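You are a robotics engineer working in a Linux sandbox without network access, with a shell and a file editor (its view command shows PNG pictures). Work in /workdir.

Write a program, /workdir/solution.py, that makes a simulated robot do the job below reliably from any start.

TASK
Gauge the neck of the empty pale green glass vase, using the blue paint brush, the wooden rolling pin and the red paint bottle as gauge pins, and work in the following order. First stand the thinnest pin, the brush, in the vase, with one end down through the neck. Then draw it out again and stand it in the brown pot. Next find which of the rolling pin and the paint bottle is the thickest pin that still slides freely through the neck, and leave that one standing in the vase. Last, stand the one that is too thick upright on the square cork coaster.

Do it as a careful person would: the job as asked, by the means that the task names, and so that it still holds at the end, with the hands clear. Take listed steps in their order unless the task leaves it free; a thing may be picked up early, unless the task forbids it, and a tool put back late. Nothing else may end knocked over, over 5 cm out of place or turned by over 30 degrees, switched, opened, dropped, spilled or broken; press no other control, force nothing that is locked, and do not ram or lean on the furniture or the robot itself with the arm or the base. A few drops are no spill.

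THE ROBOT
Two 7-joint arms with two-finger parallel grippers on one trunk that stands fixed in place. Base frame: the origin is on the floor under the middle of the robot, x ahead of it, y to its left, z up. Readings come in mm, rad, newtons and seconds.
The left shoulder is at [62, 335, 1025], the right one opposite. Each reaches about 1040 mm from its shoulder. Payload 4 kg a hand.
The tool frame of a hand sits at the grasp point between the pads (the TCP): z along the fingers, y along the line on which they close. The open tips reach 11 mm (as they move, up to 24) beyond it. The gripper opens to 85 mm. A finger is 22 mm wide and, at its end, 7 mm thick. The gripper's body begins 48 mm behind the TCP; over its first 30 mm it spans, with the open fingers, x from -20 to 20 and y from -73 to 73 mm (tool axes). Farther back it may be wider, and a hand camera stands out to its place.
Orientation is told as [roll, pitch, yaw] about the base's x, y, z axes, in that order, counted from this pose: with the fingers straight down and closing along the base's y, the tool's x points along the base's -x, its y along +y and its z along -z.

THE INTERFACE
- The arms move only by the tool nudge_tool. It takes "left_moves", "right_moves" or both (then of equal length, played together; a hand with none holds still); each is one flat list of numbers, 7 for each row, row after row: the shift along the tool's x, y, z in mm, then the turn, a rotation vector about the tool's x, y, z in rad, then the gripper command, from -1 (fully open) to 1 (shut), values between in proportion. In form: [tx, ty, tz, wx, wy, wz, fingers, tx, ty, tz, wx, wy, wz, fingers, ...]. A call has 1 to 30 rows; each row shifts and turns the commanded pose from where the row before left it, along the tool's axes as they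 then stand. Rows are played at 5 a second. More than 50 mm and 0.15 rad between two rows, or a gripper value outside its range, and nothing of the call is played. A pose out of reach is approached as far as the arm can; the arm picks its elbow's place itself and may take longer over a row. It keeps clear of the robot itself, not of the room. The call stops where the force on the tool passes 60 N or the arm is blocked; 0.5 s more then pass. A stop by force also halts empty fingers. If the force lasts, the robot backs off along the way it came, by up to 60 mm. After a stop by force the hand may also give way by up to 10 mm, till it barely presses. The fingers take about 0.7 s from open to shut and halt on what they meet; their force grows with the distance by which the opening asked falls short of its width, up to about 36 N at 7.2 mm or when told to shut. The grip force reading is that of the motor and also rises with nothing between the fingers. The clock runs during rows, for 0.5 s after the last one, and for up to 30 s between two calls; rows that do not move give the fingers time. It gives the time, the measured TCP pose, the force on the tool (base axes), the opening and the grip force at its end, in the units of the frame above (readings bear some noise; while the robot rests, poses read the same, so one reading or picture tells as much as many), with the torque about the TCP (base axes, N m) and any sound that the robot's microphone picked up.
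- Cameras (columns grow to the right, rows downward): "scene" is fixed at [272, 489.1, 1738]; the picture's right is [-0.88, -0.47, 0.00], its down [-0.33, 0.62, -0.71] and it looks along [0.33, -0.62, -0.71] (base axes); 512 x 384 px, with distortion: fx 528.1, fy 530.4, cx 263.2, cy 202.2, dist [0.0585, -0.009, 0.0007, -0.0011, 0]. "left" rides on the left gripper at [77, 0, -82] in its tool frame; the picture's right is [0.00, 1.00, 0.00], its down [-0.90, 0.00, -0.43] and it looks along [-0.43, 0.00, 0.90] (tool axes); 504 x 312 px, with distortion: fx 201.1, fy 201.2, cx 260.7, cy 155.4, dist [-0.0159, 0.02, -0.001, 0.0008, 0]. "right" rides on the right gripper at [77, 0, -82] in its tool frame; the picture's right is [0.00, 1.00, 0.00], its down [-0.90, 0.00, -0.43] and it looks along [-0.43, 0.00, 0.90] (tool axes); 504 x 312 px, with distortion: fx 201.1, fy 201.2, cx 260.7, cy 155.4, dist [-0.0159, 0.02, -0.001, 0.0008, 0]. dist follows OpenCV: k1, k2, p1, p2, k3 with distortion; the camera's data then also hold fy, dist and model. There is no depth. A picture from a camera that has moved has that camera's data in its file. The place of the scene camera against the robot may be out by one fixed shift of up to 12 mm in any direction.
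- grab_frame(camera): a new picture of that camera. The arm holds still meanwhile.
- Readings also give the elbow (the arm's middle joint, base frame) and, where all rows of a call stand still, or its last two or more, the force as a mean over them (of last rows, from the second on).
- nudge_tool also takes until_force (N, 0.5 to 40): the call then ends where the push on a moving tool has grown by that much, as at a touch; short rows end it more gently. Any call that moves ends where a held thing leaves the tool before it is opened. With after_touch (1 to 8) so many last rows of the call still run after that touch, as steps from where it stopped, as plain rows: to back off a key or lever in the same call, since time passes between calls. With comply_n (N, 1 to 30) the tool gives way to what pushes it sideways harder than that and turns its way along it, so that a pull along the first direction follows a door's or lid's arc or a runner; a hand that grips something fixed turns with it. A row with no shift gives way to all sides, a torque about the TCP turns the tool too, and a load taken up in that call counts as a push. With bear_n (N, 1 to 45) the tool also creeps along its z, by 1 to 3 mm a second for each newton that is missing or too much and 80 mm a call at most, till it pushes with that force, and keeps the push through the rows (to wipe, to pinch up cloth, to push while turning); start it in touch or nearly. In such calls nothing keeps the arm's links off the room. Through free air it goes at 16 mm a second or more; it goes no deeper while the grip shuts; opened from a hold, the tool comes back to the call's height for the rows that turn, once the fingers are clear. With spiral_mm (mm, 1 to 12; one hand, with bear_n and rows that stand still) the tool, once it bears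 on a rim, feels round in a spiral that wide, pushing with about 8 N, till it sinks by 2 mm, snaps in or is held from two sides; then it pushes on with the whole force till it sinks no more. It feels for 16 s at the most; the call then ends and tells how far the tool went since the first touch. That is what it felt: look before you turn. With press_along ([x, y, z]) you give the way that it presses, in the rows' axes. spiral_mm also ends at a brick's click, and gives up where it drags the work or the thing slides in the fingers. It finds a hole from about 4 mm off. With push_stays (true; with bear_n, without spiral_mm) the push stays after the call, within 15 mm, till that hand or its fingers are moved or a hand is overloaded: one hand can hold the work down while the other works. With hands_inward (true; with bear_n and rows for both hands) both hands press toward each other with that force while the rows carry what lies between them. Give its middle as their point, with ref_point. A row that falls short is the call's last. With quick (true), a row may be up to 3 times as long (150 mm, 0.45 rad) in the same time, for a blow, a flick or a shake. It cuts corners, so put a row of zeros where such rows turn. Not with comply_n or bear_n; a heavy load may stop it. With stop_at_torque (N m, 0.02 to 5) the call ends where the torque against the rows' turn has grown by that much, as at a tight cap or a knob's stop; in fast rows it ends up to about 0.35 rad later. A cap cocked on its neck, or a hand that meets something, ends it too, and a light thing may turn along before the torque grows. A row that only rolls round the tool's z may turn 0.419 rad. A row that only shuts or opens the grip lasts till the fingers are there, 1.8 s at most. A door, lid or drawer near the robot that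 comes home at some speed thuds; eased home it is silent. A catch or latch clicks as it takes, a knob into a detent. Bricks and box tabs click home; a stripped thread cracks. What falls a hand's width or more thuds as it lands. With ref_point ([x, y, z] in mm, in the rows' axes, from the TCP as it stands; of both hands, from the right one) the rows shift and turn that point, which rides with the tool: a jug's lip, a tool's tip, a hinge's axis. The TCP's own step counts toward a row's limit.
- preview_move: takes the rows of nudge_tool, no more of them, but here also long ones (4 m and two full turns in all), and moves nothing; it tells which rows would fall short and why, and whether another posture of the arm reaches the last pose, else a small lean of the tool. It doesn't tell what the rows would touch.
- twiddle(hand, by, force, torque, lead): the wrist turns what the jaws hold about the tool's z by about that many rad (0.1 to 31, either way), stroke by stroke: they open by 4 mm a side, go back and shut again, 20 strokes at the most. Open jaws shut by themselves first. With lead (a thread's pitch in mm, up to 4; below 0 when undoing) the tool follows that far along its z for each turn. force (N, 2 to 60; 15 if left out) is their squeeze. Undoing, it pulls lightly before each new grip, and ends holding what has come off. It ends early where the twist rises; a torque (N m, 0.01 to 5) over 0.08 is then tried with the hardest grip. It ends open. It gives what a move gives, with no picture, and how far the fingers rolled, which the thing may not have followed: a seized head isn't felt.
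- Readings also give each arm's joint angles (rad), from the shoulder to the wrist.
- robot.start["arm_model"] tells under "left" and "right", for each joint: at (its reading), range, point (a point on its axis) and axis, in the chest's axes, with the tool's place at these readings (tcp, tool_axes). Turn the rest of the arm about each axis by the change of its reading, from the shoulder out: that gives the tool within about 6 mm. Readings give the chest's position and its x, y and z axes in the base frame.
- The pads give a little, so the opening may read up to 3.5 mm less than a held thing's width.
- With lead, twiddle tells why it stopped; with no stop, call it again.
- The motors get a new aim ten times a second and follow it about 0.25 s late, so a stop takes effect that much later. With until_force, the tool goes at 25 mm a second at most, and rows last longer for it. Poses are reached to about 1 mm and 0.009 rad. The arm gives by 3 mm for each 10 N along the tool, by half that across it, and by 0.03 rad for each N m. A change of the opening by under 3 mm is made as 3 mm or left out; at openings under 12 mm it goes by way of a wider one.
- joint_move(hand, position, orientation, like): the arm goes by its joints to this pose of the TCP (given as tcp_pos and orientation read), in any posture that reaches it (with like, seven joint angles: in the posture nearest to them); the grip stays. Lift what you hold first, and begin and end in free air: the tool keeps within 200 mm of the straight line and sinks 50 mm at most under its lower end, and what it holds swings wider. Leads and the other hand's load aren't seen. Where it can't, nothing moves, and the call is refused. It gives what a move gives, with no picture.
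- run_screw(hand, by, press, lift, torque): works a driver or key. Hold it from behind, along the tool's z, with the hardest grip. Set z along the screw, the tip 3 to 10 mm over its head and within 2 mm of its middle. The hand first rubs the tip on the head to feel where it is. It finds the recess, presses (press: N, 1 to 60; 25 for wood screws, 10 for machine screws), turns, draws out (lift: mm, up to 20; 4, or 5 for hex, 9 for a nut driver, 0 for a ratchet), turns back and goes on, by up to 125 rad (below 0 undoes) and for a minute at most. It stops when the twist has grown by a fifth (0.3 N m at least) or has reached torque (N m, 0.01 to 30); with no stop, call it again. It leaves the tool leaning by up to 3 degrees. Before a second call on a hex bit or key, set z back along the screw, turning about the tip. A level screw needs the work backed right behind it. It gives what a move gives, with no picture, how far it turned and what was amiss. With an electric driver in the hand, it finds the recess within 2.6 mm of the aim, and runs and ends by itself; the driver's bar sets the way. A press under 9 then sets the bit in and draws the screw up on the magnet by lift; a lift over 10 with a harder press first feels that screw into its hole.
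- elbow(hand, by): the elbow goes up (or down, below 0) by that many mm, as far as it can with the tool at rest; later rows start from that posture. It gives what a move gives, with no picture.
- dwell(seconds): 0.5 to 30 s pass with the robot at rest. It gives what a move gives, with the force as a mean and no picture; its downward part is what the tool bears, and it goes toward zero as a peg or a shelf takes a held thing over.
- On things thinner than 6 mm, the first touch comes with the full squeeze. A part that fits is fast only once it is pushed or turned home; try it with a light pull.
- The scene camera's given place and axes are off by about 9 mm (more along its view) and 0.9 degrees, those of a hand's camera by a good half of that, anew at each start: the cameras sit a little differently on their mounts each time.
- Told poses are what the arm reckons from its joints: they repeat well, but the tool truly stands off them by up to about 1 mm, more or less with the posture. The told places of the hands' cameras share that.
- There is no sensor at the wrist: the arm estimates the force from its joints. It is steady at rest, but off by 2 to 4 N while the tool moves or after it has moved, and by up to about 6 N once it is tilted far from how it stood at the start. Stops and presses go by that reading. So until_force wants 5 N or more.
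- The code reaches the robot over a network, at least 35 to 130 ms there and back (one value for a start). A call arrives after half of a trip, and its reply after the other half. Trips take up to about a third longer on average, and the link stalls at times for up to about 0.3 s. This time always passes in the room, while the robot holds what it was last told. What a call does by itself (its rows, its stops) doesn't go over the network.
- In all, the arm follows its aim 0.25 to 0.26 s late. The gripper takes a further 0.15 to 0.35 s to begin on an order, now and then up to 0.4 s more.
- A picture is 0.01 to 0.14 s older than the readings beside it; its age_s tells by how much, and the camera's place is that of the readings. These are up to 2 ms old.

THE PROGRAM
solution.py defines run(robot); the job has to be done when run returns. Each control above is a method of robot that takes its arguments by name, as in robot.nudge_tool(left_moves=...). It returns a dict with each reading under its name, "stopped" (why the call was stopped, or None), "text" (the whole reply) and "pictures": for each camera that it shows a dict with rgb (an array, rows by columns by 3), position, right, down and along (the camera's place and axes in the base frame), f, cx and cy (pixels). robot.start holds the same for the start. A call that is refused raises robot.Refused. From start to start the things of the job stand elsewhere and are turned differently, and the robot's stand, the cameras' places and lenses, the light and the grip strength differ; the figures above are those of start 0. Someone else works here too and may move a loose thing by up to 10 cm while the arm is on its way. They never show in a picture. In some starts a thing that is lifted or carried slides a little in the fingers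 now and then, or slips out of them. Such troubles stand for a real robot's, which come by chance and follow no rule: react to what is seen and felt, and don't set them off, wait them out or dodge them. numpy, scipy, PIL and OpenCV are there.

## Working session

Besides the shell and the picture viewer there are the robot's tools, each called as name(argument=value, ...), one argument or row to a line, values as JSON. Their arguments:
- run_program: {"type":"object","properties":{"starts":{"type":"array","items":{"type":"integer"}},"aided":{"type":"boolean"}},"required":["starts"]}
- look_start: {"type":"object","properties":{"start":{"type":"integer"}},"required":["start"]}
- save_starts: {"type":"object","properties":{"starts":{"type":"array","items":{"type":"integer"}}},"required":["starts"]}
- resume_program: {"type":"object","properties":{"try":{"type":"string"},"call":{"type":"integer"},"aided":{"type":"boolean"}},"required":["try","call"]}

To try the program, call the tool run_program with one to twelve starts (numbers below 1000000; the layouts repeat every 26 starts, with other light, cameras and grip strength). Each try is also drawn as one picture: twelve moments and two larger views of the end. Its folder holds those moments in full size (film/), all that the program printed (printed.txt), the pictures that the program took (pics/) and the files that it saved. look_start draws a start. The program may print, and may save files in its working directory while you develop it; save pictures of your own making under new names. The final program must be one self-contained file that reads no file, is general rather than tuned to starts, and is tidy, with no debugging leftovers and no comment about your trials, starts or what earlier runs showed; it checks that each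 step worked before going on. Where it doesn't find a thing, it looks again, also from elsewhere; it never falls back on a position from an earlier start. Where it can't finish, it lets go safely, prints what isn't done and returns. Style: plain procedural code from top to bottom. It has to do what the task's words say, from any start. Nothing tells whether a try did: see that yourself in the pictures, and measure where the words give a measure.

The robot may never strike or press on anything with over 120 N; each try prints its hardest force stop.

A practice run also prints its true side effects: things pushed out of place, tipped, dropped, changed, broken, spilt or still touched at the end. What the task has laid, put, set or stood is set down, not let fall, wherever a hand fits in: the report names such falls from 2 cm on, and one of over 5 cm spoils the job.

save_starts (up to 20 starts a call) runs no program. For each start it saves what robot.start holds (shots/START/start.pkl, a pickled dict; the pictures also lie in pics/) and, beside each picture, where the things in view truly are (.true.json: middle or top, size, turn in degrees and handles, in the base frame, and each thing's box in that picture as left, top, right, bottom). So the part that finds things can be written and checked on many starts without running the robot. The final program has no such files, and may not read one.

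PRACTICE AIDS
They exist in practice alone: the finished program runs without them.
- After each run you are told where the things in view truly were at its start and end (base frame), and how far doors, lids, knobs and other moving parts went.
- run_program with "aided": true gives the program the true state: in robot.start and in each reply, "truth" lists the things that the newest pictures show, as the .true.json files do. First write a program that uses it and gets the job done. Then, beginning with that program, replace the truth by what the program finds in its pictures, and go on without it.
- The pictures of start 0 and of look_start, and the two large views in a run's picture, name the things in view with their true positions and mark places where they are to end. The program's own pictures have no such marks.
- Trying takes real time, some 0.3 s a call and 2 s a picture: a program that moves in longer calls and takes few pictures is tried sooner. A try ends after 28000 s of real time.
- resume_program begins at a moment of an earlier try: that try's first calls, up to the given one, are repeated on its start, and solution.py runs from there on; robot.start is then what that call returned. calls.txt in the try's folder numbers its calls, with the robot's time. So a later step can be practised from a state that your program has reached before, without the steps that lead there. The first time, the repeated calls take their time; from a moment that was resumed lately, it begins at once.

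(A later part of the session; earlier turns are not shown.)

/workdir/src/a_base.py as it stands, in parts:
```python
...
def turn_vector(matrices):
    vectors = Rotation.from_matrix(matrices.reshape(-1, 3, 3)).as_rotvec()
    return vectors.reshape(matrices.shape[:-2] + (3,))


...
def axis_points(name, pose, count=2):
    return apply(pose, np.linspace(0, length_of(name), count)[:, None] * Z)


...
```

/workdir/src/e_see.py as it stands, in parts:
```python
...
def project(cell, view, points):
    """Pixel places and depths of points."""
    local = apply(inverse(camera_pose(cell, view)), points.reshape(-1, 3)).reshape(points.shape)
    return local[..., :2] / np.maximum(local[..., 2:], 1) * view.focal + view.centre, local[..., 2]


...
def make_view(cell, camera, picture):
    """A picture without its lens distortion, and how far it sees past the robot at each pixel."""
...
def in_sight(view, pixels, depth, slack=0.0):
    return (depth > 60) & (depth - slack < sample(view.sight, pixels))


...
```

run_program(
  starts=[47,48,49,50,52,53,54,55,56,57,58,59],
  aided=true,
)

```text
start 47: the program ran to its end; ended at 492 s after 323 calls; force stops 0; side effects: none; picture: runs/019_start47/film.png
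truly, at the start (base frame, mm): paint brush middle [621.0, 55.0, 934.0], turned 45.0 degrees; daisy vase top [613.0, 199.0, 935.0], turned 72.0 degrees; pinch pot top [503.0, 98.0, 935.0], turned 107.0 degrees; rolling pin middle [658.0, -62.0, 947.0], turned -161.0 degrees; paint bottle middle [824.0, -243.0, 1016.0], turned -155.0 degrees; cork coaster middle [897.0, -131.0, 932.0], turned -9.0 degrees; glazed pot middle [503.0, 98.0, 965.0], turned 107.0 degrees; daisy vase middle [613.0, 199.0, 998.0], turned 72.0 degrees
truly, at the end (base frame, mm): paint brush middle [481.0, 139.0, 1029.0], turned 118.0 degrees; daisy vase top [613.0, 199.0, 935.0], turned 72.0 degrees; pinch pot top [503.0, 98.0, 935.0], turned 107.0 degrees; rolling pin middle [614.0, 198.0, 1075.0], turned -82.0 degrees; paint bottle middle [898.0, -132.0, 1020.0], turned -155.0 degrees; cork coaster middle [897.0, -131.0, 932.0], turned -9.0 degrees; daisy vase middle [613.0, 199.0, 998.0], turned 72.0 degrees; glazed pot middle [503.0, 98.0, 965.0], turned 107.0 degrees; bunch of daisies middle [729.0, 459.0, 948.0], turned -45.0 degrees
Done: find the things.
Done: stand the brush in the vase.
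Done: draw the brush out and stand it in the pot.
The bottle is too thick: the neck stops it 13 mm down.
Done: try the bottle in the neck.
Done: put the bottle aside.
Done: slide the rolling pin through the neck and leave it in the vase.
Done: stand the bottle on the coaster.
Done: check the result with the hands clear.

start 48: the program ran to its end; ended at 287 s after 202 calls; force stops 0; side effects: none; picture: runs/019_start48/film.png
truly, at the start (base frame, mm): paint brush middle [498.0, -23.0, 934.0], turned 66.0 degrees; daisy vase top [556.0, 183.0, 935.0], turned 91.0 degrees; pinch pot top [411.0, 29.0, 935.0], turned 135.0 degrees; rolling pin middle [712.0, -114.0, 947.0], turned 123.0 degrees; paint bottle middle [727.0, -250.0, 1016.0], turned 132.0 degrees; cork coaster middle [827.0, -80.0, 932.0], turned -136.0 degrees; glazed pot middle [411.0, 29.0, 965.0], turned 135.0 degrees; daisy vase middle [556.0, 183.0, 998.0], turned 91.0 degrees
truly, at the end (base frame, mm): paint brush middle [577.0, -55.0, 933.0], turned 100.0 degrees; daisy vase top [557.0, 183.0, 935.0], turned 91.0 degrees; pinch pot top [411.0, 29.0, 935.0], turned 135.0 degrees; rolling pin middle [712.0, -114.0, 947.0], turned 123.0 degrees; paint bottle middle [727.0, -250.0, 1016.0], turned 132.0 degrees; cork coaster middle [827.0, -80.0, 932.0], turned -136.0 degrees; glazed pot middle [411.0, 29.0, 965.0], turned 135.0 degrees; daisy vase middle [557.0, 183.0, 998.0], turned 91.0 degrees
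Done: find the things.
Mishap: the vase has moved.
Mishap: the bottle has moved.
Mishap: the brush was stopped on its way down to the vase.
Mishap: the brush was stopped on its way down to the vase.
Mishap: the brush met something over the vase.
Mishap: the brush met something over the vase.
Mishap: the brush met something over the vase.
Mishap: the pot has moved.
Mishap: the brush met something over the vase.
Mishap: the brush met something over the vase.
Mishap: the pot has moved.
Mishap: the brush met something over the vase.
Mishap: the bottle has moved.
Not done: stand the brush in the vase; draw the brush out and stand it in the pot; try the bottle in the neck; put the bottle aside; slide the rolling pin through the neck and leave it in the vase; stand the bottle on the coaster; check the result with the hands clear.

start 49: the program ran to its end; ended at 556 s after 349 calls; force stops 0; side effects: none; picture: runs/019_start49/film.png
truly, at the start (base frame, mm): paint brush middle [643.0, 64.0, 934.0], turned 45.0 degrees; daisy vase top [562.0, 248.0, 935.0], turned -153.0 degrees; pinch pot top [510.0, 124.0, 935.0], turned 66.0 degrees; rolling pin middle [757.0, 68.0, 947.0], turned -140.0 degrees; paint bottle middle [798.0, -206.0, 1016.0], turned 61.0 degrees; cork coaster middle [930.0, 4.0, 932.0], turned -119.0 degrees; glazed pot middle [510.0, 124.0, 965.0], turned 66.0 degrees; daisy vase middle [562.0, 248.0, 998.0], turned -153.0 degrees
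truly, at the end (base frame, mm): paint brush middle [555.0, 123.0, 1029.0], turned -1.0 degrees; daisy vase top [562.0, 249.0, 935.0], turned -153.0 degrees; pinch pot top [510.0, 124.0, 935.0], turned 66.0 degrees; rolling pin middle [561.0, 249.0, 1075.0], turned -32.0 degrees; paint bottle middle [930.0, 5.0, 1020.0], turned 94.0 degrees; cork coaster middle [930.0, 4.0, 932.0], turned -119.0 degrees; glazed pot middle [510.0, 124.0, 965.0], turned 66.0 degrees; daisy vase middle [562.0, 249.0, 998.0], turned -153.0 degrees
Done: find the things.
Done: stand the brush in the vase.
Done: draw the brush out and stand it in the pot.
The bottle is too thick: the neck stops it 15 mm down.
Done: try the bottle in the neck.
Done: put the bottle aside.
Mishap: the rolling pin slipped out of the fingers.
Done: slide the rolling pin through the neck and leave it in the vase.
Done: stand the bottle on the coaster.
Done: check the result with the hands clear.

start 50: the program ran to its end; ended at 518 s after 329 calls; force stops 0; side effects: none; picture: runs/019_start50/film.png
truly, at the start (base frame, mm): paint brush middle [572.0, 6.0, 934.0], turned -143.0 degrees; daisy vase top [561.0, 162.0, 935.0], turned 58.0 degrees; pinch pot top [516.0, 51.0, 935.0], turned -47.0 degrees; rolling pin middle [781.0, -163.0, 947.0], turned -45.0 degrees; paint bottle middle [767.0, -281.0, 1016.0], turned 107.0 degrees; cork coaster middle [738.0, 117.0, 932.0], turned 30.0 degrees; daisy vase middle [561.0, 162.0, 998.0], turned 58.0 degrees; glazed pot middle [516.0, 51.0, 965.0], turned -47.0 degrees
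truly, at the end (base frame, mm): paint brush middle [563.0, 49.0, 1027.0], turned -3.0 degrees; daisy vase top [561.0, 162.0, 935.0], turned 58.0 degrees; pinch pot top [516.0, 51.0, 935.0], turned -47.0 degrees; rolling pin middle [562.0, 162.0, 1075.0], turned 124.0 degrees; paint bottle middle [739.0, 118.0, 1020.0], turned -151.0 degrees; cork coaster middle [738.0, 117.0, 932.0], turned 30.0 degrees; glazed pot middle [516.0, 51.0, 965.0], turned -47.0 degrees
Done: find the things.
Done: stand the brush in the vase.
Done: draw the brush out and stand it in the pot.
The bottle is too thick: the neck stops it 13 mm down.
Done: try the bottle in the neck.
Done: put the bottle aside.
Done: slide the rolling pin through the neck and leave it in the vase.
Done: stand the bottle on the coaster.
Done: check the result with the hands clear.

start 52: the program ran to its end; ended at 541 s after 346 calls; force stops 0; side effects: none; picture: runs/019_start52/film.png
truly, at the start (base frame, mm): paint brush middle [686.0, -14.0, 934.0], turned -143.0 degrees; daisy vase top [510.0, 98.0, 935.0], turned -116.0 degrees; pinch pot top [525.0, -130.0, 935.0], turned 143.0 degrees; rolling pin middle [764.0, -127.0, 947.0], turned -124.0 degrees; paint bottle middle [805.0, -281.0, 1016.0], turned -137.0 degrees; cork coaster middle [919.0, -138.0, 932.0], turned 57.0 degrees; daisy vase middle [510.0, 98.0, 998.0], turned -116.0 degrees; glazed pot middle [525.0, -130.0, 965.0], turned 143.0 degrees; bunch of daisies middle [694.0, 424.0, 948.0], turned -45.0 degrees
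truly, at the end (base frame, mm): paint brush middle [570.0, -131.0, 1029.0], turned -1.0 degrees; daisy vase top [510.0, 98.0, 935.0], turned -116.0 degrees; pinch pot top [524.0, -130.0, 935.0], turned 143.0 degrees; rolling pin middle [509.0, 99.0, 1075.0], turned 19.0 degrees; paint bottle middle [917.0, -138.0, 1020.0], turned -95.0 degrees; cork coaster middle [919.0, -138.0, 932.0], turned 56.0 degrees; daisy vase middle [510.0, 98.0, 998.0], turned -116.0 degrees; glazed pot middle [524.0, -130.0, 965.0], turned 143.0 degrees
Done: find the things.
Mishap: the brush slipped out of the fingers.
Done: stand the brush in the vase.
Done: draw the brush out and stand it in the pot.
The bottle is too thick: the neck stops it 14 mm down.
Done: try the bottle in the neck.
Done: put the bottle aside.
Done: slide the rolling pin through the neck and leave it in the vase.
Done: stand the bottle on the coaster.
Done: check the result with the hands clear.

start 53: the program ran to its end; ended at 499 s after 329 calls; force stops 0; side effects: none; picture: runs/019_start53/film.png
truly, at the start (base frame, mm): paint brush middle [610.0, -58.0, 934.0], turned -124.0 degrees; daisy vase top [571.0, 179.0, 935.0], turned -12.0 degrees; pinch pot top [474.0, 40.0, 935.0], turned 178.0 degrees; rolling pin middle [648.0, -113.0, 947.0], turned -139.0 degrees; paint bottle middle [740.0, -275.0, 1016.0], turned 169.0 degrees; cork coaster middle [828.0, -147.0, 932.0], turned -170.0 degrees; glazed pot middle [474.0, 40.0, 965.0], turned 178.0 degrees; daisy vase middle [571.0, 179.0, 998.0], turned -12.0 degrees
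truly, at the end (base frame, mm): paint brush middle [427.0, 39.0, 1028.0], turned -178.0 degrees; daisy vase top [571.0, 179.0, 935.0], turned -12.0 degrees; pinch pot top [474.0, 40.0, 935.0], turned 178.0 degrees; rolling pin middle [571.0, 178.0, 1075.0], turned 70.0 degrees; paint bottle middle [829.0, -146.0, 1020.0], turned -168.0 degrees; cork coaster middle [828.0, -148.0, 932.0], turned -170.0 degrees; glazed pot middle [474.0, 40.0, 965.0], turned 178.0 degrees; daisy vase middle [571.0, 179.0, 998.0], turned -12.0 degrees
Done: find the things.
Mishap: the rolling pin has moved.
Done: stand the brush in the vase.
Done: draw the brush out and stand it in the pot.
The bottle is too thick: the neck stops it 13 mm down.
Done: try the bottle in the neck.
Done: put the bottle aside.
Done: slide the rolling pin through the neck and leave it in the vase.
Done: stand the bottle on the coaster.
Done: check the result with the hands clear.

start 54: the program ran to its end; ended at 470 s after 308 calls; force stops 0; side effects: none; picture: runs/019_start54/film.png
truly, at the start (base frame, mm): paint brush middle [650.0, 9.0, 934.0], turned -148.0 degrees; daisy vase top [639.0, 166.0, 935.0], turned -55.0 degrees; pinch pot top [476.0, 12.0, 935.0], turned -177.0 degrees; rolling pin middle [862.0, 38.0, 947.0], turned 144.0 degrees; paint bottle middle [764.0, -187.0, 1016.0], turned 177.0 degrees; cork coaster middle [718.0, -68.0, 932.0], turned 34.0 degrees; glazed pot middle [476.0, 12.0, 965.0], turned -177.0 degrees; daisy vase middle [639.0, 166.0, 998.0], turned -55.0 degrees
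truly, at the end (base frame, mm): paint brush middle [456.0, 51.0, 1029.0], turned 120.0 degrees; daisy vase top [639.0, 166.0, 935.0], turned -55.0 degrees; pinch pot top [477.0, 11.0, 935.0], turned -177.0 degrees; rolling pin middle [638.0, 166.0, 1075.0], turned 117.0 degrees; paint bottle middle [718.0, -68.0, 1020.0], turned -176.0 degrees; cork coaster middle [718.0, -68.0, 932.0], turned 34.0 degrees; glazed pot middle [477.0, 11.0, 965.0], turned -177.0 degrees; daisy vase middle [639.0, 166.0, 998.0], turned -55.0 degrees; bunch of daisies middle [729.0, 459.0, 948.0], turned -45.0 degrees
Done: find the things.
Done: stand the brush in the vase.
Done: draw the brush out and stand it in the pot.
The bottle is too thick: the neck stops it 14 mm down.
Done: try the bottle in the neck.
Done: put the bottle aside.
Done: slide the rolling pin through the neck and leave it in the vase.
Done: stand the bottle on the coaster.
Done: check the result with the hands clear.

start 55: the program ran to its end; ended at 474 s after 308 calls; force stops 0; side effects: none; picture: runs/019_start55/film.png
truly, at the start (base frame, mm): paint brush middle [678.0, -163.0, 933.0], turned -47.0 degrees; rolling pin middle [760.0, 73.0, 947.0], turned 82.0 degrees; paint bottle middle [951.0, -46.0, 1016.0], turned -131.0 degrees; cork coaster middle [799.0, -170.0, 932.0], turned -23.0 degrees; glazed pot middle [487.0, 131.0, 965.0], turned 131.0 degrees; daisy vase middle [663.0, 257.0, 998.0], turned -162.0 degrees
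truly, at the end (base frame, mm): paint brush middle [463.0, 169.0, 1029.0], turned 123.0 degrees; daisy vase top [663.0, 257.0, 935.0], turned -162.0 degrees; rolling pin middle [663.0, 259.0, 1075.0], turned -37.0 degrees; paint bottle middle [800.0, -171.0, 1020.0], turned -160.0 degrees; cork coaster middle [799.0, -170.0, 932.0], turned -23.0 degrees; glazed pot middle [487.0, 130.0, 965.0], turned 131.0 degrees; daisy vase middle [663.0, 257.0, 998.0], turned -162.0 degrees
Done: find the things.
Done: stand the brush in the vase.
Done: draw the brush out and stand it in the pot.
The bottle is too thick: the neck stops it 14 mm down.
Done: try the bottle in the neck.
Done: put the bottle aside.
Done: slide the rolling pin through the neck and leave it in the vase.
Done: stand the bottle on the coaster.
Done: check the result with the hands clear.

start 56: the program ran to its end; ended at 478 s after 314 calls; force stops 0; side effects: none; picture: runs/019_start56/film.png
truly, at the start (base frame, mm): paint brush middle [664.0, -20.0, 934.0], turned -130.0 degrees; daisy vase top [636.0, 98.0, 935.0], turned -18.0 degrees; pinch pot top [540.0, 26.0, 935.0], turned 64.0 degrees; rolling pin middle [815.0, 85.0, 947.0], turned 126.0 degrees; paint bottle middle [792.0, -254.0, 1016.0], turned -162.0 degrees; cork coaster middle [832.0, -85.0, 932.0], turned -20.0 degrees; glazed pot middle [540.0, 26.0, 965.0], turned 64.0 degrees; daisy vase middle [636.0, 98.0, 998.0], turned -18.0 degrees; bunch of daisies middle [729.0, 460.0, 948.0], turned -45.0 degrees
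truly, at the end (base frame, mm): paint brush middle [562.0, -13.0, 1029.0], turned -60.0 degrees; daisy vase top [636.0, 98.0, 935.0], turned -18.0 degrees; pinch pot top [539.0, 26.0, 935.0], turned 64.0 degrees; rolling pin middle [637.0, 99.0, 1075.0], turned -128.0 degrees; paint bottle middle [832.0, -84.0, 1020.0], turned -139.0 degrees; cork coaster middle [832.0, -85.0, 932.0], turned -20.0 degrees; glazed pot middle [539.0, 26.0, 965.0], turned 64.0 degrees; daisy vase middle [636.0, 98.0, 998.0], turned -18.0 degrees
Done: find the things.
Done: stand the brush in the vase.
Done: draw the brush out and stand it in the pot.
The bottle is too thick: the neck stops it 14 mm down.
Done: try the bottle in the neck.
Done: put the bottle aside.
Done: slide the rolling pin through the neck and leave it in the vase.
Done: stand the bottle on the coaster.
Done: check the result with the hands clear.

start 57: the program ran to its end; ended at 922 s after 607 calls; force stops 0; side effects: none; picture: runs/019_start57/film.png
truly, at the start (base frame, mm): paint brush middle [608.0, 28.0, 934.0], turned 45.0 degrees; daisy vase top [575.0, 124.0, 935.0], turned -126.0 degrees; pinch pot top [412.0, 112.0, 935.0], turned 124.0 degrees; rolling pin middle [688.0, 29.0, 947.0], turned -131.0 degrees; paint bottle middle [695.0, -114.0, 1016.0], turned -150.0 degrees; cork coaster middle [931.0, -68.0, 932.0], turned -121.0 degrees; glazed pot middle [412.0, 112.0, 965.0], turned 124.0 degrees; daisy vase middle [575.0, 124.0, 998.0], turned -126.0 degrees; bunch of daisies middle [694.0, 495.0, 948.0], turned -45.0 degrees
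truly, at the end (base frame, mm): paint brush middle [436.0, 73.0, 1029.0], turned 123.0 degrees; daisy vase top [575.0, 124.0, 935.0], turned -126.0 degrees; pinch pot top [411.0, 112.0, 935.0], turned 124.0 degrees; rolling pin middle [576.0, 123.0, 1075.0], turned 158.0 degrees; paint bottle middle [932.0, -68.0, 1020.0], turned -135.0 degrees; cork coaster middle [930.0, -68.0, 932.0], turned -121.0 degrees; daisy vase middle [575.0, 124.0, 998.0], turned -126.0 degrees; glazed pot middle [411.0, 112.0, 965.0], turned 124.0 degrees; bunch of daisies middle [694.0, 495.0, 948.0], turned -45.0 degrees
Done: find the things.
Done: stand the brush in the vase.
Done: draw the brush out and stand it in the pot.
The bottle is too thick: the neck stops it 9 mm down.
Done: try the bottle in the neck.
Done: put the bottle aside.
Done: slide the rolling pin through the neck and leave it in the vase.
Mishap: the coaster was not found.
Mishap: the coaster was not found.
Mishap: the coaster was not found.
Mishap: the coaster was not found.
Mishap: the coaster was not found.
Mishap: the coaster was not found.
Mishap: the coaster was not found.
Mishap: the coaster was not found.
Done: stand the bottle on the coaster.
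Done: check the result with the hands clear.

start 58: the program ran to its end; ended at 510 s after 330 calls; force stops 0; side effects: none; picture: runs/019_start58/film.png
truly, at the start (base frame, mm): paint brush middle [652.0, 24.0, 934.0], turned 12.0 degrees; daisy vase top [674.0, 284.0, 935.0], turned -150.0 degrees; pinch pot top [529.0, 70.0, 935.0], turned 44.0 degrees; rolling pin middle [778.0, 0.0, 947.0], turned 45.0 degrees; paint bottle middle [790.0, -94.0, 1016.0], turned 15.0 degrees; cork coaster middle [880.0, -187.0, 932.0], turned 141.0 degrees; glazed pot middle [529.0, 70.0, 965.0], turned 44.0 degrees; daisy vase middle [674.0, 284.0, 998.0], turned -150.0 degrees
truly, at the end (base frame, mm): paint brush middle [506.0, 109.0, 1030.0], turned 119.0 degrees; daisy vase top [674.0, 284.0, 935.0], turned -150.0 degrees; pinch pot top [529.0, 70.0, 935.0], turned 44.0 degrees; rolling pin middle [675.0, 284.0, 1075.0], turned 125.0 degrees; paint bottle middle [880.0, -186.0, 1020.0], turned -7.0 degrees; cork coaster middle [880.0, -187.0, 932.0], turned 141.0 degrees; daisy vase middle [674.0, 284.0, 998.0], turned -150.0 degrees; glazed pot middle [529.0, 70.0, 965.0], turned 44.0 degrees; bunch of daisies middle [765.0, 495.0, 948.0], turned -45.0 degrees
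Done: find the things.
Done: stand the brush in the vase.
Mishap: the rolling pin has moved.
Done: draw the brush out and stand it in the pot.
The bottle is too thick: the neck stops it 16 mm down.
Done: try the bottle in the neck.
Done: put the bottle aside.
Done: slide the rolling pin through the neck and leave it in the vase.
Done: stand the bottle on the coaster.
Done: check the result with the hands clear.

start 59: the program ran to its end; ended at 479 s after 331 calls; force stops 0; side effects: none; picture: runs/019_start59/film.png
truly, at the start (base frame, mm): paint brush middle [644.0, -102.0, 934.0], turned 61.0 degrees; daisy vase top [729.0, 120.0, 935.0], turned -51.0 degrees; pinch pot top [581.0, 77.0, 935.0], turned 100.0 degrees; rolling pin middle [778.0, -70.0, 947.0], turned 45.0 degrees; paint bottle middle [790.0, -266.0, 1016.0], turned -24.0 degrees; cork coaster middle [861.0, -119.0, 932.0], turned -65.0 degrees; glazed pot middle [581.0, 77.0, 965.0], turned 100.0 degrees; daisy vase middle [729.0, 120.0, 998.0], turned -51.0 degrees
truly, at the end (base frame, mm): paint brush middle [559.0, 117.0, 1029.0], turned 119.0 degrees; daisy vase top [729.0, 120.0, 935.0], turned -51.0 degrees; pinch pot top [581.0, 77.0, 935.0], turned 100.0 degrees; rolling pin middle [729.0, 121.0, 1075.0], turned 41.0 degrees; paint bottle middle [863.0, -120.0, 1020.0], turned -15.0 degrees; cork coaster middle [861.0, -119.0, 932.0], turned -65.0 degrees; glazed pot middle [581.0, 77.0, 965.0], turned 100.0 degrees; daisy vase middle [729.0, 120.0, 998.0], turned -51.0 degrees
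Done: find the things.
Done: stand the brush in the vase.
Done: draw the brush out and stand it in the pot.
Mishap: the rolling pin has moved.
Mishap: the rolling pin has moved.
The bottle is too thick: the neck stops it 14 mm down.
Done: try the bottle in the neck.
Done: put the bottle aside.
Done: slide the rolling pin through the neck and leave it in the vase.
Done: stand the bottle on the coaster.
Done: check the result with the hands clear.
```

```bash
cd /workdir && grep -v 'joint' runs/019_start48/trace.txt | cut -c1-260 | sed -n 1,90p
```

```text
> survey [] # 0
LOOK 0 #40 4.9s pot [-2,0,1] s0.95 d0.5 | vas [-1,1,1] s0.87 d0.5 | coa [-3,1,1] s1.00 d0.6 | bot [-1,0,1] s0.79 d0.4 t0/0 | rol [0,-1,1] s0.98 d0.8 t90/0 | bru [-2,1,1] s0.94 d0.7 t90/0
  cabinet [622.  -12.5 930.7]
> stand ['brush', 'vase'] # 40
LOOK 1 #43 4.3s pot [-2,0,1] s0.94 d0.5 | vas [-1,1,1] s0.92 d0.4 | coa [-3,1,1] s1.00 d0.6 | bot [-1,0,1] s0.79 d0.4 t0/0 | rol [0,-1,1] s0.98 d0.8 t90/0 | bru [-2,1,1] s0.93 d0.8 t90/0
> pick ['brush', 'vase'] # 43
> plan_pick ['brush', 'vase'] # 43
  plan left c1.1 h172 dip-0 dn e0 r0
> watch ['right'] # 43
< watch True
  #48 t93 nudge l n1 ufNone [ 519.5   29.6 1030.3] F [ 0.7 -0.9 -1.9] w 17.6 0.0 q [ 0.6  0.6 -0.   1.1  0.   1.5  1.4] 
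  #49 t94 nudge l n2 ufNone [ 519.5   29.6 1030.2] F [ 0.7 -0.9 -2. ] w 17.6 0.1 q [ 0.6  0.6 -0.   1.1  0.   1.5  1.4] 
LOOK 2 #52 5.7s pot [-1,-1,1] s0.55 d0.3 | vas [12,-28,1] s0.73 d0.5 | coa [15,-40,1] s0.67 d1.0 | bot UNSEEN [-1,0,1] s0.00 d30.0 t0/0 | rol [8,-32,12] s0.72 d1.0 t91/0 | bru [0,1,1] s0.59 d0.4 t90/0
!  pick the vase has moved
!  stand the vase has moved
> back_off ['left'] # 52
  #53 t97 nudge l n1 ufNone [ 519.5   29.7 1030.3] F [ 0.7 -1.  -1.9] w 85.1 0.2 q [ 0.6  0.6 -0.   1.1  0.   1.5  1.4] 
  #54 t98 nudge l n2 ufNone [ 519.5   29.7 1030.3] F [ 0.7 -0.9 -1.9] w 85.1 0.0 q [ 0.6  0.6 -0.   1.1  0.   1.5  1.4] 
> back_off ['right'] # 54
> stand ['brush', 'vase'] # 54
LOOK 3 #57 6.6s pot [-1,-1,1] s0.54 d0.3 | vas [12,-29,1] s0.53 d0.4 | coa [15,-40,1] s0.67 d1.0 | bot UNSEEN [-1,0,1] s0.00 d30.0 t0/0 | rol [8,-32,12] s0.74 d1.0 t91/0 | bru [0,1,1] s0.60 d0.4 t90/0
> pick ['brush', 'vase'] # 57
> plan_pick ['brush', 'vase'] # 57
  plan left c1.1 h172 dip-0 dn e0 r0
> watch ['right'] # 57
< watch True
  #60 t106 nudge l n1 ufNone [ 520.6   30.3 1030.4] F [ 0.7 -0.6 -1.7] w 18.7 0.1 q [ 0.6  0.6  0.   1.1 -0.   1.5  1.4] 
  #61 t107 nudge l n2 ufNone [ 520.6   30.3 1030.4] F [ 0.6 -0.6 -1.7] w 18.7 0.0 q [ 0.6  0.6  0.   1.1 -0.   1.5  1.4] 
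LOOK 4 #64 4.0s pot [-1,-1,1] s0.56 d0.3 | vas [12,-29,1] s0.76 d0.5 | coa [15,-40,1] s0.62 d1.0 | bot UNSEEN [-1,0,1] s0.00 d30.0 t0/0 | rol [8,-32,12] s0.73 d1.1 t91/0 | bru [0,1,1] s0.60 d0.5 t90/0
  #65 t110 nudge l n8 uf9.0 [520.9  29.6 997. ] F [0.8 2.  0.4] w 18.7 0.1 q [ 0.6  0.6  0.   1.2 -0.   1.4  1.4] 
LOOK 5 #68 4.7s pot [-1,-1,1] s0.60 d0.3 | vas [12,-29,1] s0.87 d0.5 | coa [15,-40,1] s0.62 d1.0 | bot UNSEEN [-1,0,1] s0.00 d30.0 t0/0 | rol [8,-32,12] s0.76 d1.0 t92/0 | bru [0,1,1] s0.57 d0.5 t90/0
  #69 t114 nudge l n9 uf9.0 [521.   30.7 962.2] F [ 0.5  0.8 -0.3] w 18.7 0.1 q [ 0.6  0.6  0.   1.2 -0.   1.3  1.4] 
> feel ['left'] # 69
  #70 t118 nudge l n26 uf5.0 [521.2  30.6 954.2] F [-0.5  1.3  0.5] w 18.5 0.1 q [0.6 0.6 0.  1.2 0.  1.3 1.4] stopped in row 15 (left hand): the force on the tool changed by as much as was asked; the commanded pose now lies on the row's lin
< feel True
LOOK 6 #73 4.6s pot [-1,-1,1] s0.60 d0.3 | vas [12,-29,1] s0.96 d0.5 | coa [15,-40,1] s0.62 d1.0 | bot UNSEEN [-1,0,1] s0.00 d30.0 t0/0 | rol [8,-32,12] s0.84 d1.0 t91/0 | bru [0,1,1] s0.56 d0.7 t90/0
  #74 t121 nudge l n4 ufNone [521.3  30.5 954.1] F [-1.5  2.   6. ] w 18.5 0.1 q [0.6 0.6 0.  1.2 0.  1.3 1.4] 
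> grip ['left', 'brush'] # 74
  #75 t122 nudge l n1 ufNone [521.1  30.4 954.2] F [-2.1  2.1  6.1] w 7.7 30.9 q [ 0.6  0.6  0.   1.3 -0.   1.2  1.4] 
  #76 t123 nudge l n2 ufNone [521.1  30.4 954.2] F [-2.  2.  6.] w 7.7 30.8 q [ 0.6  0.6  0.   1.3 -0.   1.2  1.4] 
  #77 t127 nudge l n15 uf13.0 [ 520.8   30.8 1020.4] F [ 0.3  0.4 -2.5] w 7.7 30.6 q [ 0.6  0.6 -0.   1.1  0.   1.4  1.4] 
< pick True
> carry ['vase'] # 77
> watch ['right'] # 77
< watch True
> lower [] # 82
> line_up [] # 82
LOOK 7 #85 7.5s pot [-1,-1,1] s0.62 d0.6 | vas [12,-29,1] s0.52 d0.4 | coa [15,-40,1] s0.42 d1.2 | bot [15,-52,1] s0.78 d1.3 t0/0 | rol [6,-29,14] s0.92 d1.2 t92/0 | bru* [-4,-4,1] s0.60 d1.0 t1/90
!  line_up the bottle has moved
!  lower the bottle has moved
!  stand the bottle has moved
> back_off ['left'] # 85
> back_off ['right'] # 85
> stand ['brush', 'vase'] # 85
> carry ['vase'] # 85
> watch ['right'] # 85
< watch True
> lower [] # 87
> line_up [] # 87
LOOK 8 #90 7.1s pot [-1,-2,1] s0.64 d0.6 | vas [12,-28,1] s0.53 d0.4 | coa [15,-39,1] s0.42 d1.6 | bot [16,-52,1] s0.47 d1.3 t0/0 | rol [6,-29,14] s0.93 d1.2 t92/0 | bru* [-5,-4,-1] s0.57 d0.7 t0/91
  #91 t146 nudge l n7 uf9.0 [ 557.   145.6 1248.6] F [ 3.4  0.1 -0.7] w 7.7 31.2 q [1.  0.5 0.  1.6 1.5 1.7 1.1] 
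LOOK 9 #94 7.4s pot [-1,-2,1] s0.63 d0.7 | vas [12,-28,1] s0.53 d0.4 | coa [15,-39,1] s0.42 d1.6 | bot UNSEEN [16,-52,1] s0.38 d1.4 t0/0 | rol [6,-29,14] s0.90 d1.8 t91/0 | bru* [-6,-4,-1] s0.54 d0.6 t0/90
  #95 t148 nudge l n1 uf9.0 [ 557.8  146.1 1250.1] F [ 2.9 -0.3 -1.5] w 7.7 31.1 q [1.  0.5 0.  1.6 1.5 1.7 1.1] 
  #96 t150 nudge l n30 uf9.0 [ 557.7  145.2 1239.2] F [ 3.  -0.1  0.7] w 7.3 30.8 q [1.  0.5 0.  1.6 1.5 1.6 1. ] stopped in row 6 (left hand): the force on the tool changed by as much as was asked; the commanded pose now lies on the row's line
LOOK 10 #99 4.6s pot [-1,-2,1] s0.63 d0.7 | vas [11,-28,1] s0.51 d0.5 | coa UNSEEN [15,-39,1] s0.39 d1.1 | bot UNSEEN [16,-52,1] s0.15 d4.5 t0/0 | rol [6,-29,13] s0.95 d1.9 t91/0 | bru* [-6,-5,-2] s0.54 d0.6 t0/91
< lower 125.681570395873
!  stand the brush was stopped on its way down to the vase
> back_off ['left'] # 99
  #100 t155 nudge l n15 uf13.0 [ 557.4  145.2 1309.3] F [ 2.8  0.5 -2.4] w 7.3 30.9 q [1.  0.4 0.  1.5 1.5 1.7 1.2] 
> back_off ['right'] # 100
> stand ['brush', 'vase'] # 100
> carry ['vase'] # 100
> watch ['right'] # 100
< watch True
> lower [] # 102
> line_up [] # 102
LOOK 11 #105 4.4s pot [-1,-2,1] s0.62 d0.7 | vas [12,-29,1] s0.51 d0.4 | coa [15,-39,1] s0.42 d1.6 | bot [16,-52,1] s0.60 d1.4 t0/0 | rol [5,-29,14] s0.91 d1.2 t92/0 | bru* [-5,-5,-1] s0.54 d0.7 t0/91
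  #106 t161 nudge l n7 uf9.0 [ 557.7  145.6 1249.2] F [ 1.1 -0.5 -0.1] w 7.7 30.8 q [1.  0.5 0.  1.6 1.5 1.6 1.1] 
LOOK 12 #109 5.7s pot [-1,-2,1] s0.64 d0.6 | vas [12,-29,1] s0.52 d0.4 | coa UNSEEN [15,-39,1] s0.39 d1.1 | bot UNSEEN [16,-52,1] s0.38 d1.4 t0/0 | rol [5,-29,14] s0.92 d1.8 t91/0 | bru* [-5,-5,-2] s0.54 d0.6 t0/91
  #110 t164 nudge l n1 uf9.0 [ 557.7  145.6 1249.7] F [ 1.1 -0.5  0. ] w 7.7 31.0 q [1.  0.5 0.  1.6 1.5 1.6 1.1] 
  #111 t166 nudge l n30 uf9.0 [ 557.   146.2 1239.3] F [ 2.1 -0.4 -0.4] w 7.7 30.5 q [1.  0.5 0.  1.6 1.5 1.6 1. ] stopped in row 6 (left hand): the force on the tool changed by as much as was asked; the commanded pose now lies on the row's line
LOOK 13 #114 4.5s pot [-1,-2,1] s0.62 d0.6 | vas [11,-29,1] s0.52 d0.4 | coa UNSEEN [15,-39,1] s0.39 d1.0 | bot UNSEEN [16,-52,1] s0.15 d4.6 t0/0 | rol [5,-29,13] s0.93 d1.9 t91/0 | bru* [-5,-4,-1] s0.54 d0.6 t0/91
< lower 125.79561919844627
!  stand the brush was stopped on its way down to the vase
> back_off ['left'] # 114
  #115 t171 nudge l n15 uf13.0 [ 557.4  145.5 1309.8] F [ 2.5 -1.3 -2.6] w 7.7 31.3 q [1.  0.4 0.  1.5 1.5 1.7 1.2] 
> back_off ['right'] # 115
> stand ['brush', 'vase'] # 115
> carry ['vase'] # 115
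> watch ['right'] # 115
```

View /workdir/runs/019_start48/film.png

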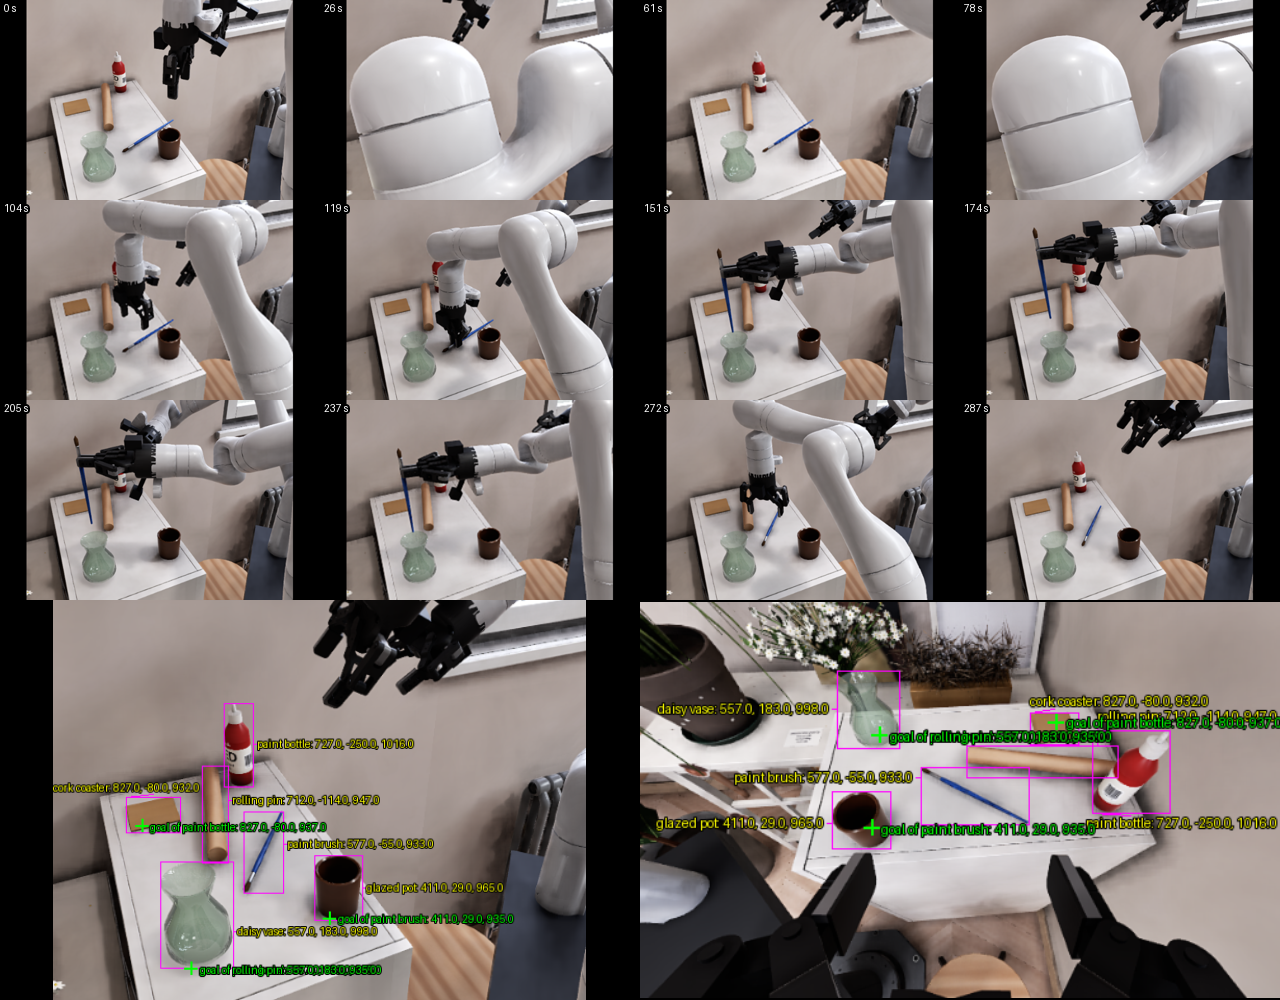

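```bash
cd /workdir && cat dev/common.py; python - <<'P'
exec(open('/workdir/dev/common.py').read())
import glob
for r in sorted(glob.glob('runs/01[789]_start*')):
    L=pickle.load(open(r+'/looks.pkl','rb'))
    if not L: continue
    st=L[0]['state'];C=st['corrections']['scene']
    c=SimpleNamespace(**st)
    pic=dict(L[0]['pics'])['scene']
    v=make_view(c,'scene',pic)
    pts=np.vstack([axis_points(n,p,4) for n,p in c.things.items()])
    px,d=project(c,v,pts)
    print(r[5:],C[:3,3].round(0),np.degrees(turn_vector(C[:3,:3])).round(1),'visible %.2f'%in_sight(v,px,d).mean(),np.round(c.reading['left_joint angles'],1))
P
ls runs/019_start48/pics | head -30
```

```text
import glob,pickle,time,sys,os
for _f in sorted(glob.glob('/workdir/src/[a-y]_*.py')): exec(compile(open(_f).read(),_f,'exec'))
np.set_printoptions(precision=2,suppress=True,linewidth=170)
TN={'paint brush':'brush','rolling pin':'rolling pin','paint bottle':'bottle','daisy vase':'vase','glazed pot':'pot','cork coaster':'coaster'}
def truth_poses(truth,out=None):
    out={} if out is None else out
    for t in truth or []:
        if 'centre' not in t: continue
        c=np.array(t['centre']);y=np.radians(t['yaw'])
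        if t['name']=='bunch of daisies': out['daisies']=frame(c);continue
        n=TN.get(t['name'])
        if n is None: continue
        if n in('brush','rolling pin'):
            a=np.array([np.cos(y),np.sin(y),0]);out[n]=along(c-a*length_of(n)/2,a)
        else: out[n]=frame(c-Z*length_of(n)/2,about(Z,y))
    return out
def surveys():
    return sorted(glob.glob('/workdir/runs/00[67]_start*/log.pkl'))
def log_truth(log):
    out={}
    for l in log: truth_poses(l[2].get('truth'),out)
    return out
def blank_cell(s):
    cell=SimpleNamespace(robot=None,reading=s,arms={h:read_arm(s,h) for h in HANDS},asked={h:OPEN for h in HANDS},cabinet=None,things={},held=None,holder=None,in_hand=None,dice=np.random.default_rng(0),corrections={c:frame() for c in ('scene',)+HANDS},whites={})
    cell.mounts={h:inverse(tool_of(cell,h))@told_pose(s['pictures'][h]) for h in HANDS}
    return cell
def draw(cell,view,names=None,S=3,span=3,poses=None):
    im=cv2.resize(np.clip(view.rgb[:,:,::-1]*205,0,255).astype(np.uint8),None,fx=S,fy=S,interpolation=cv2.INTER_CUBIC)
    im[cv2.resize(view.sight,None,fx=S,fy=S,interpolation=cv2.INTER_NEAREST)<2000]//=np.array([2,1,1],np.uint8)
    poses=poses or dict(cell.things,cabinet=cell.cabinet)
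    for n in names or poses:
        P,G,O=match_outline(cell,view,n,poses[n],span)
        if not len(P): continue
        px,_=project(cell,view,P);d=unit((G@camera_pose(cell,view)[:3,:3])[:,:2])
        for p,dd,o in zip(px,d,O):
            f=lambda q: tuple(np.round((q+0.5)*S-0.5).astype(int))
            if np.isfinite(o): cv2.line(im,f(p),f(p+dd*o),(255,0,255),1);cv2.circle(im,f(p),1,(0,255,0),-1)
            else: cv2.circle(im,f(p),1,(0,0,255),-1)
    return im
def mont(ims,cols,f='/workdir/dev/v.png'):
    h=max(i.shape[0] for i in ims);w=max(i.shape[1] for i in ims)
    ims=[cv2.copyMakeBorder(i,0,h-i.shape[0],0,w-i.shape[1],0) for i in ims]
    while len(ims)%cols: ims.append(np.zeros_like(ims[0]))
    cv2.imwrite(f,np.vstack([np.hstack(ims[i:i+cols]) for i in range(0,len(ims),cols)]))
def do_survey(log):
    cell=blank_cell(log[0][2]);views=[]
    for cam,c,r in log[1:]:
        cell.reading=r;views.append(make_view(cell,cam,c))
    hv=[v for v in views if v.camera!='scene']
    cell.cabinet=find_cabinet(cell,hv)
    for v in views[::-1]: read_colours(cell,v)
    sc={}
    for n in THINGS:
        c=resting_poses(cell,hv,n,n in('brush','rolling pin'))
        e=evidence(cell,hv,probe_points(n),c,8);cell.things[n]=c[e.argmax()];sc[n]=e.max()
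    calibrate(cell,hv,(7,5,3))
    aim_scene_camera(cell,views[-1])
    calibrate(cell,views,(5,3,2.5,2.5))
    return cell,views,sc
def errs(cell,T):
    out={}
    for n in THINGS:
        a,b=axis_points(n,cell.things[n]),axis_points(n,T[n])
        if n=='rolling pin' and np.linalg.norm(a[0]-b[0])>100: b=b[::-1]
        d=(a-b).mean(0)
        if n in('brush','rolling pin'): d=np.array([d@T[n][:3,2],d@T[n][:3,1],d[2]])
        out[n]=d
    return out
def truth_calibrated(log):
    """cell with things at the truth and the cameras fitted to them"""
    global RESTING
    cell,views,sc=do_survey(log);T=log_truth(log)
    for n in THINGS: cell.things[n]=T[n]
    cell.cabinet[2,3]=930
    keep=RESTING;RESTING=(0.3,0.3,0.01,1e-5,1e-5,0.005)
    calibrate(cell,views,(4,3,2.5));RESTING=keep
    return cell,views,T
def crop(cell,view,name,S=8,pad=12,span=3,over=True):
    px,d=project(cell,view,np.vstack([apply(cell.things[name],np.array([[x,y,z]],float)) for x in(-radius_of(name),radius_of(name)) for y in(-radius_of(name),radius_of(name)) for z in (0,length_of(name))]))
    lo=np.maximum(px.min(0)-pad,0).astype(int);hi=(px.max(0)+pad).astype(int)
    im=draw(cell,view,[name] if over else [],S=S,span=span) if over else cv2.resize(np.clip(view.rgb[:,:,::-1]*205,0,255).astype(np.uint8),None,fx=S,fy=S,interpolation=cv2.INTER_CUBIC)
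    return im[lo[1]*S:hi[1]*S,lo[0]*S:hi[0]*S]
import json
def shot_cell(s):
    st=pickle.load(open(f'/workdir/shots/{s}/start.pkl','rb'));cell=blank_cell(st);T={}
    for k in (s,s+26):
        for f in glob.glob(f'/workdir/shots/{k}/pics/*.true.json'): truth_poses(json.load(open(f))['things'],T)
    cell.mishaps=0
    if 'daisies' in T:
        R=about(Z,-np.pi/4);p=T.pop('daisies')[:3,3]-R@[-309,359,0];cell.cabinet=frame([p[0],p[1],930],R)
    cell.things=T
    return cell
def load_look(run,i):
    L=pickle.load(open(f'/workdir/runs/{run}/looks.pkl','rb'))[i]
    cell=SimpleNamespace(**L['state'],robot=None)
    views=[read_colours(cell,make_view(cell,c,p)) for c,p in L['pics']]
    return cell,views,L
017_start15 [ 2.  0. -2.] [-0.1  0.3  0.3] visible 1.00 [-0.7 -0.1  0.   1.7 -1.   1.5  1.6]
017_start17 [ 11.  -5. -18.] [-0.2  0.4  0.3] visible 1.00 [-0.7 -0.1  0.   1.7 -1.   1.6  1.6]
017_start22 [ -1.  14. -11.] [0.1 0.9 0.2] visible 1.00 [-0.7 -0.1  0.   1.7 -1.   1.5  1.6]
017_start23 [4. 4. 2.] [-0.4 -0.3  0.5] visible 1.00 [-0.7 -0.1  0.   1.7 -1.   1.5  1.6]
017_start24 [-10.   4.  10.] [-0.6  0.4  1. ] visible 1.00 [-0.6 -0.1  0.1  1.7 -1.   1.5  1.6]
017_start26 [ 9.  4. 16.] [ 0.  -1.4 -0.5] visible 1.00 [-0.7 -0.1  0.   1.7 -1.   1.6  1.6]
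017_start27 [10. -5.  6.] [-0.9 -0.5  0.3] visible 1.00 [-0.7 -0.1  0.   1.7 -1.   1.6  1.6]
017_start28 [ 12.   8. -15.] [-1.   0.7 -0.4] visible 1.00 [-0.7 -0.1  0.   1.7 -1.   1.6  1.6]
017_start29 [  9.   1. -22.] [ 0.2 -0.1  0.3] visible 1.00 [-0.7 -0.1  0.   1.7 -1.   1.5  1.6]
017_start30 [ -6.  -0. -23.] [-0.8 -0.1 -0.4] visible 1.00 [-0.7 -0.1  0.   1.7 -1.   1.6  1.6]
017_start31 [ 2. -2.  9.] [-0.2  0.1  0.6] visible 1.00 [-0.7 -0.1  0.   1.7 -1.   1.6  1.6]
018_start32 [ -1.  -5. -19.] [ 0.3 -0.3 -0.5] visible 1.00 [-0.7 -0.1  0.1  1.7 -1.   1.5  1.6]
018_start34 [-4.  6.  1.] [-0.5 -0.5 -0.6] visible 0.67 [-0.7 -0.1  0.   1.7 -1.   1.6  1.6]
018_start35 [ -7.  -4. -23.] [-0.2  0.3 -0.1] visible 1.00 [-0.7 -0.1  0.   1.7 -1.   1.5  1.6]
018_start36 [ 1.  8. -3.] [-0.8 -0.2 -0.9] visible 1.00 [-0.7 -0.1  0.   1.7 -1.   1.6  1.6]
018_start37 [  9.   1. -16.] [-0.7  0.8  0. ] visible 1.00 [-0.7 -0.1  0.   1.7 -1.   1.6  1.6]
018_start38 [-15.  -2.   9.] [ 0.2  0.3 -0. ] visible 1.00 [-0.7 -0.1  0.   1.7 -1.   1.6  1.6]
018_start39 [ -0. -16.   7.] [ 0.3  0.6 -0.1] visible 1.00 [-0.7 -0.1  0.   1.7 -1.   1.6  1.6]
018_start40 [  6.  12. -15.] [-0.4 -0.1 -0.1] visible 1.00 [-0.7 -0.1  0.   1.7 -1.   1.6  1.6]
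018_start41 [ 1.  5. -8.] [0.4 0.7 0.5] visible 0.88 [-0.7 -0.1  0.   1.7 -1.   1.5  1.6]
018_start42 [10. -5.  4.] [0.4 0.8 0.9] visible 1.00 [-0.7 -0.1  0.   1.7 -1.   1.6  1.6]
018_start43 [  9.  -2. -18.] [-0.1  0.9  0.2] visible 0.71 [-0.7 -0.1  0.   1.7 -1.   1.5  1.6]
018_start46 [-3.  2. -3.] [ 0.1  0.3 -0.2] visible 0.83 [-0.7 -0.1  0.   1.7 -1.   1.5  1.6]
019_start47 [-12.   2. -13.] [0.4 0.4 0. ] visible 1.00 [-0.7 -0.1  0.   1.7 -1.   1.6  1.6]
019_start48 [0. 0. 0.] [0. 0. 0.] visible 0.00 [-0.7 -0.1  0.   1.7 -1.   1.6  1.6]
019_start49 [-10.  -3.  -1.] [0.7 0.4 0.3] visible 0.58 [-0.7 -0.1  0.   1.7 -1.   1.5  1.6]
019_start50 [ 1. -6.  6.] [-0.2  0.2  1.4] visible 0.83 [-0.7 -0.1  0.   1.7 -1.   1.5  1.6]
019_start52 [ 4. -4. -4.] [0.1 0.9 0.6] visible 0.88 [-0.7 -0.1  0.   1.7 -1.   1.5  1.6]
019_start53 [ -6.  -7. -11.] [-0.1  0.   0.7] visible 1.00 [-0.7 -0.1  0.   1.7 -1.   1.5  1.6]
019_start54 [ 2. -7. 15.] [ 0.6 -0.1  0.5] visible 1.00 [-0.7 -0.1  0.   1.7 -1.   1.6  1.6]
019_start55 [ 2.  2. -5.] [ 0.3  0.3 -1.3] visible 1.00 [-0.7 -0.1  0.   1.7 -1.   1.6  1.6]
019_start56 [19. -6. -4.] [-0.  -0.1 -0.2] visible 0.96 [-0.7 -0.1  0.   1.7 -1.   1.5  1.6]
019_start57 [  7.  11. -17.] [ 0.4 -0.2  0.2] visible 1.00 [-0.7 -0.1  0.   1.7 -1.   1.6  1.6]
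019_start58 [  5.  12. -22.] [-0.5  0.3  0. ] visible 1.00 [-0.7 -0.1  0.   1.7 -1.   1.6  1.6]
019_start59 [17. -1. -1.] [-0.7 -0.3  0.3] visible 1.00 [-0.7 -0.1  0.   1.7 -1.   1.6  1.6]
000_left.json
000_left.png
000_right.json
000_right.png
000_scene.json
000_scene.png
001_left.json
001_left.png
002_right.json
002_right.png
004_left.json
004_left.png
013_right.json
013_right.png
017_right.json
017_right.png
024_right.json
024_right.png
026_right.json
026_right.png
033_left.json
033_left.png
037_left.json
037_left.png
045_left.json
045_left.png
048_left.json
048_left.png
049_scene.json
049_scene.png
```

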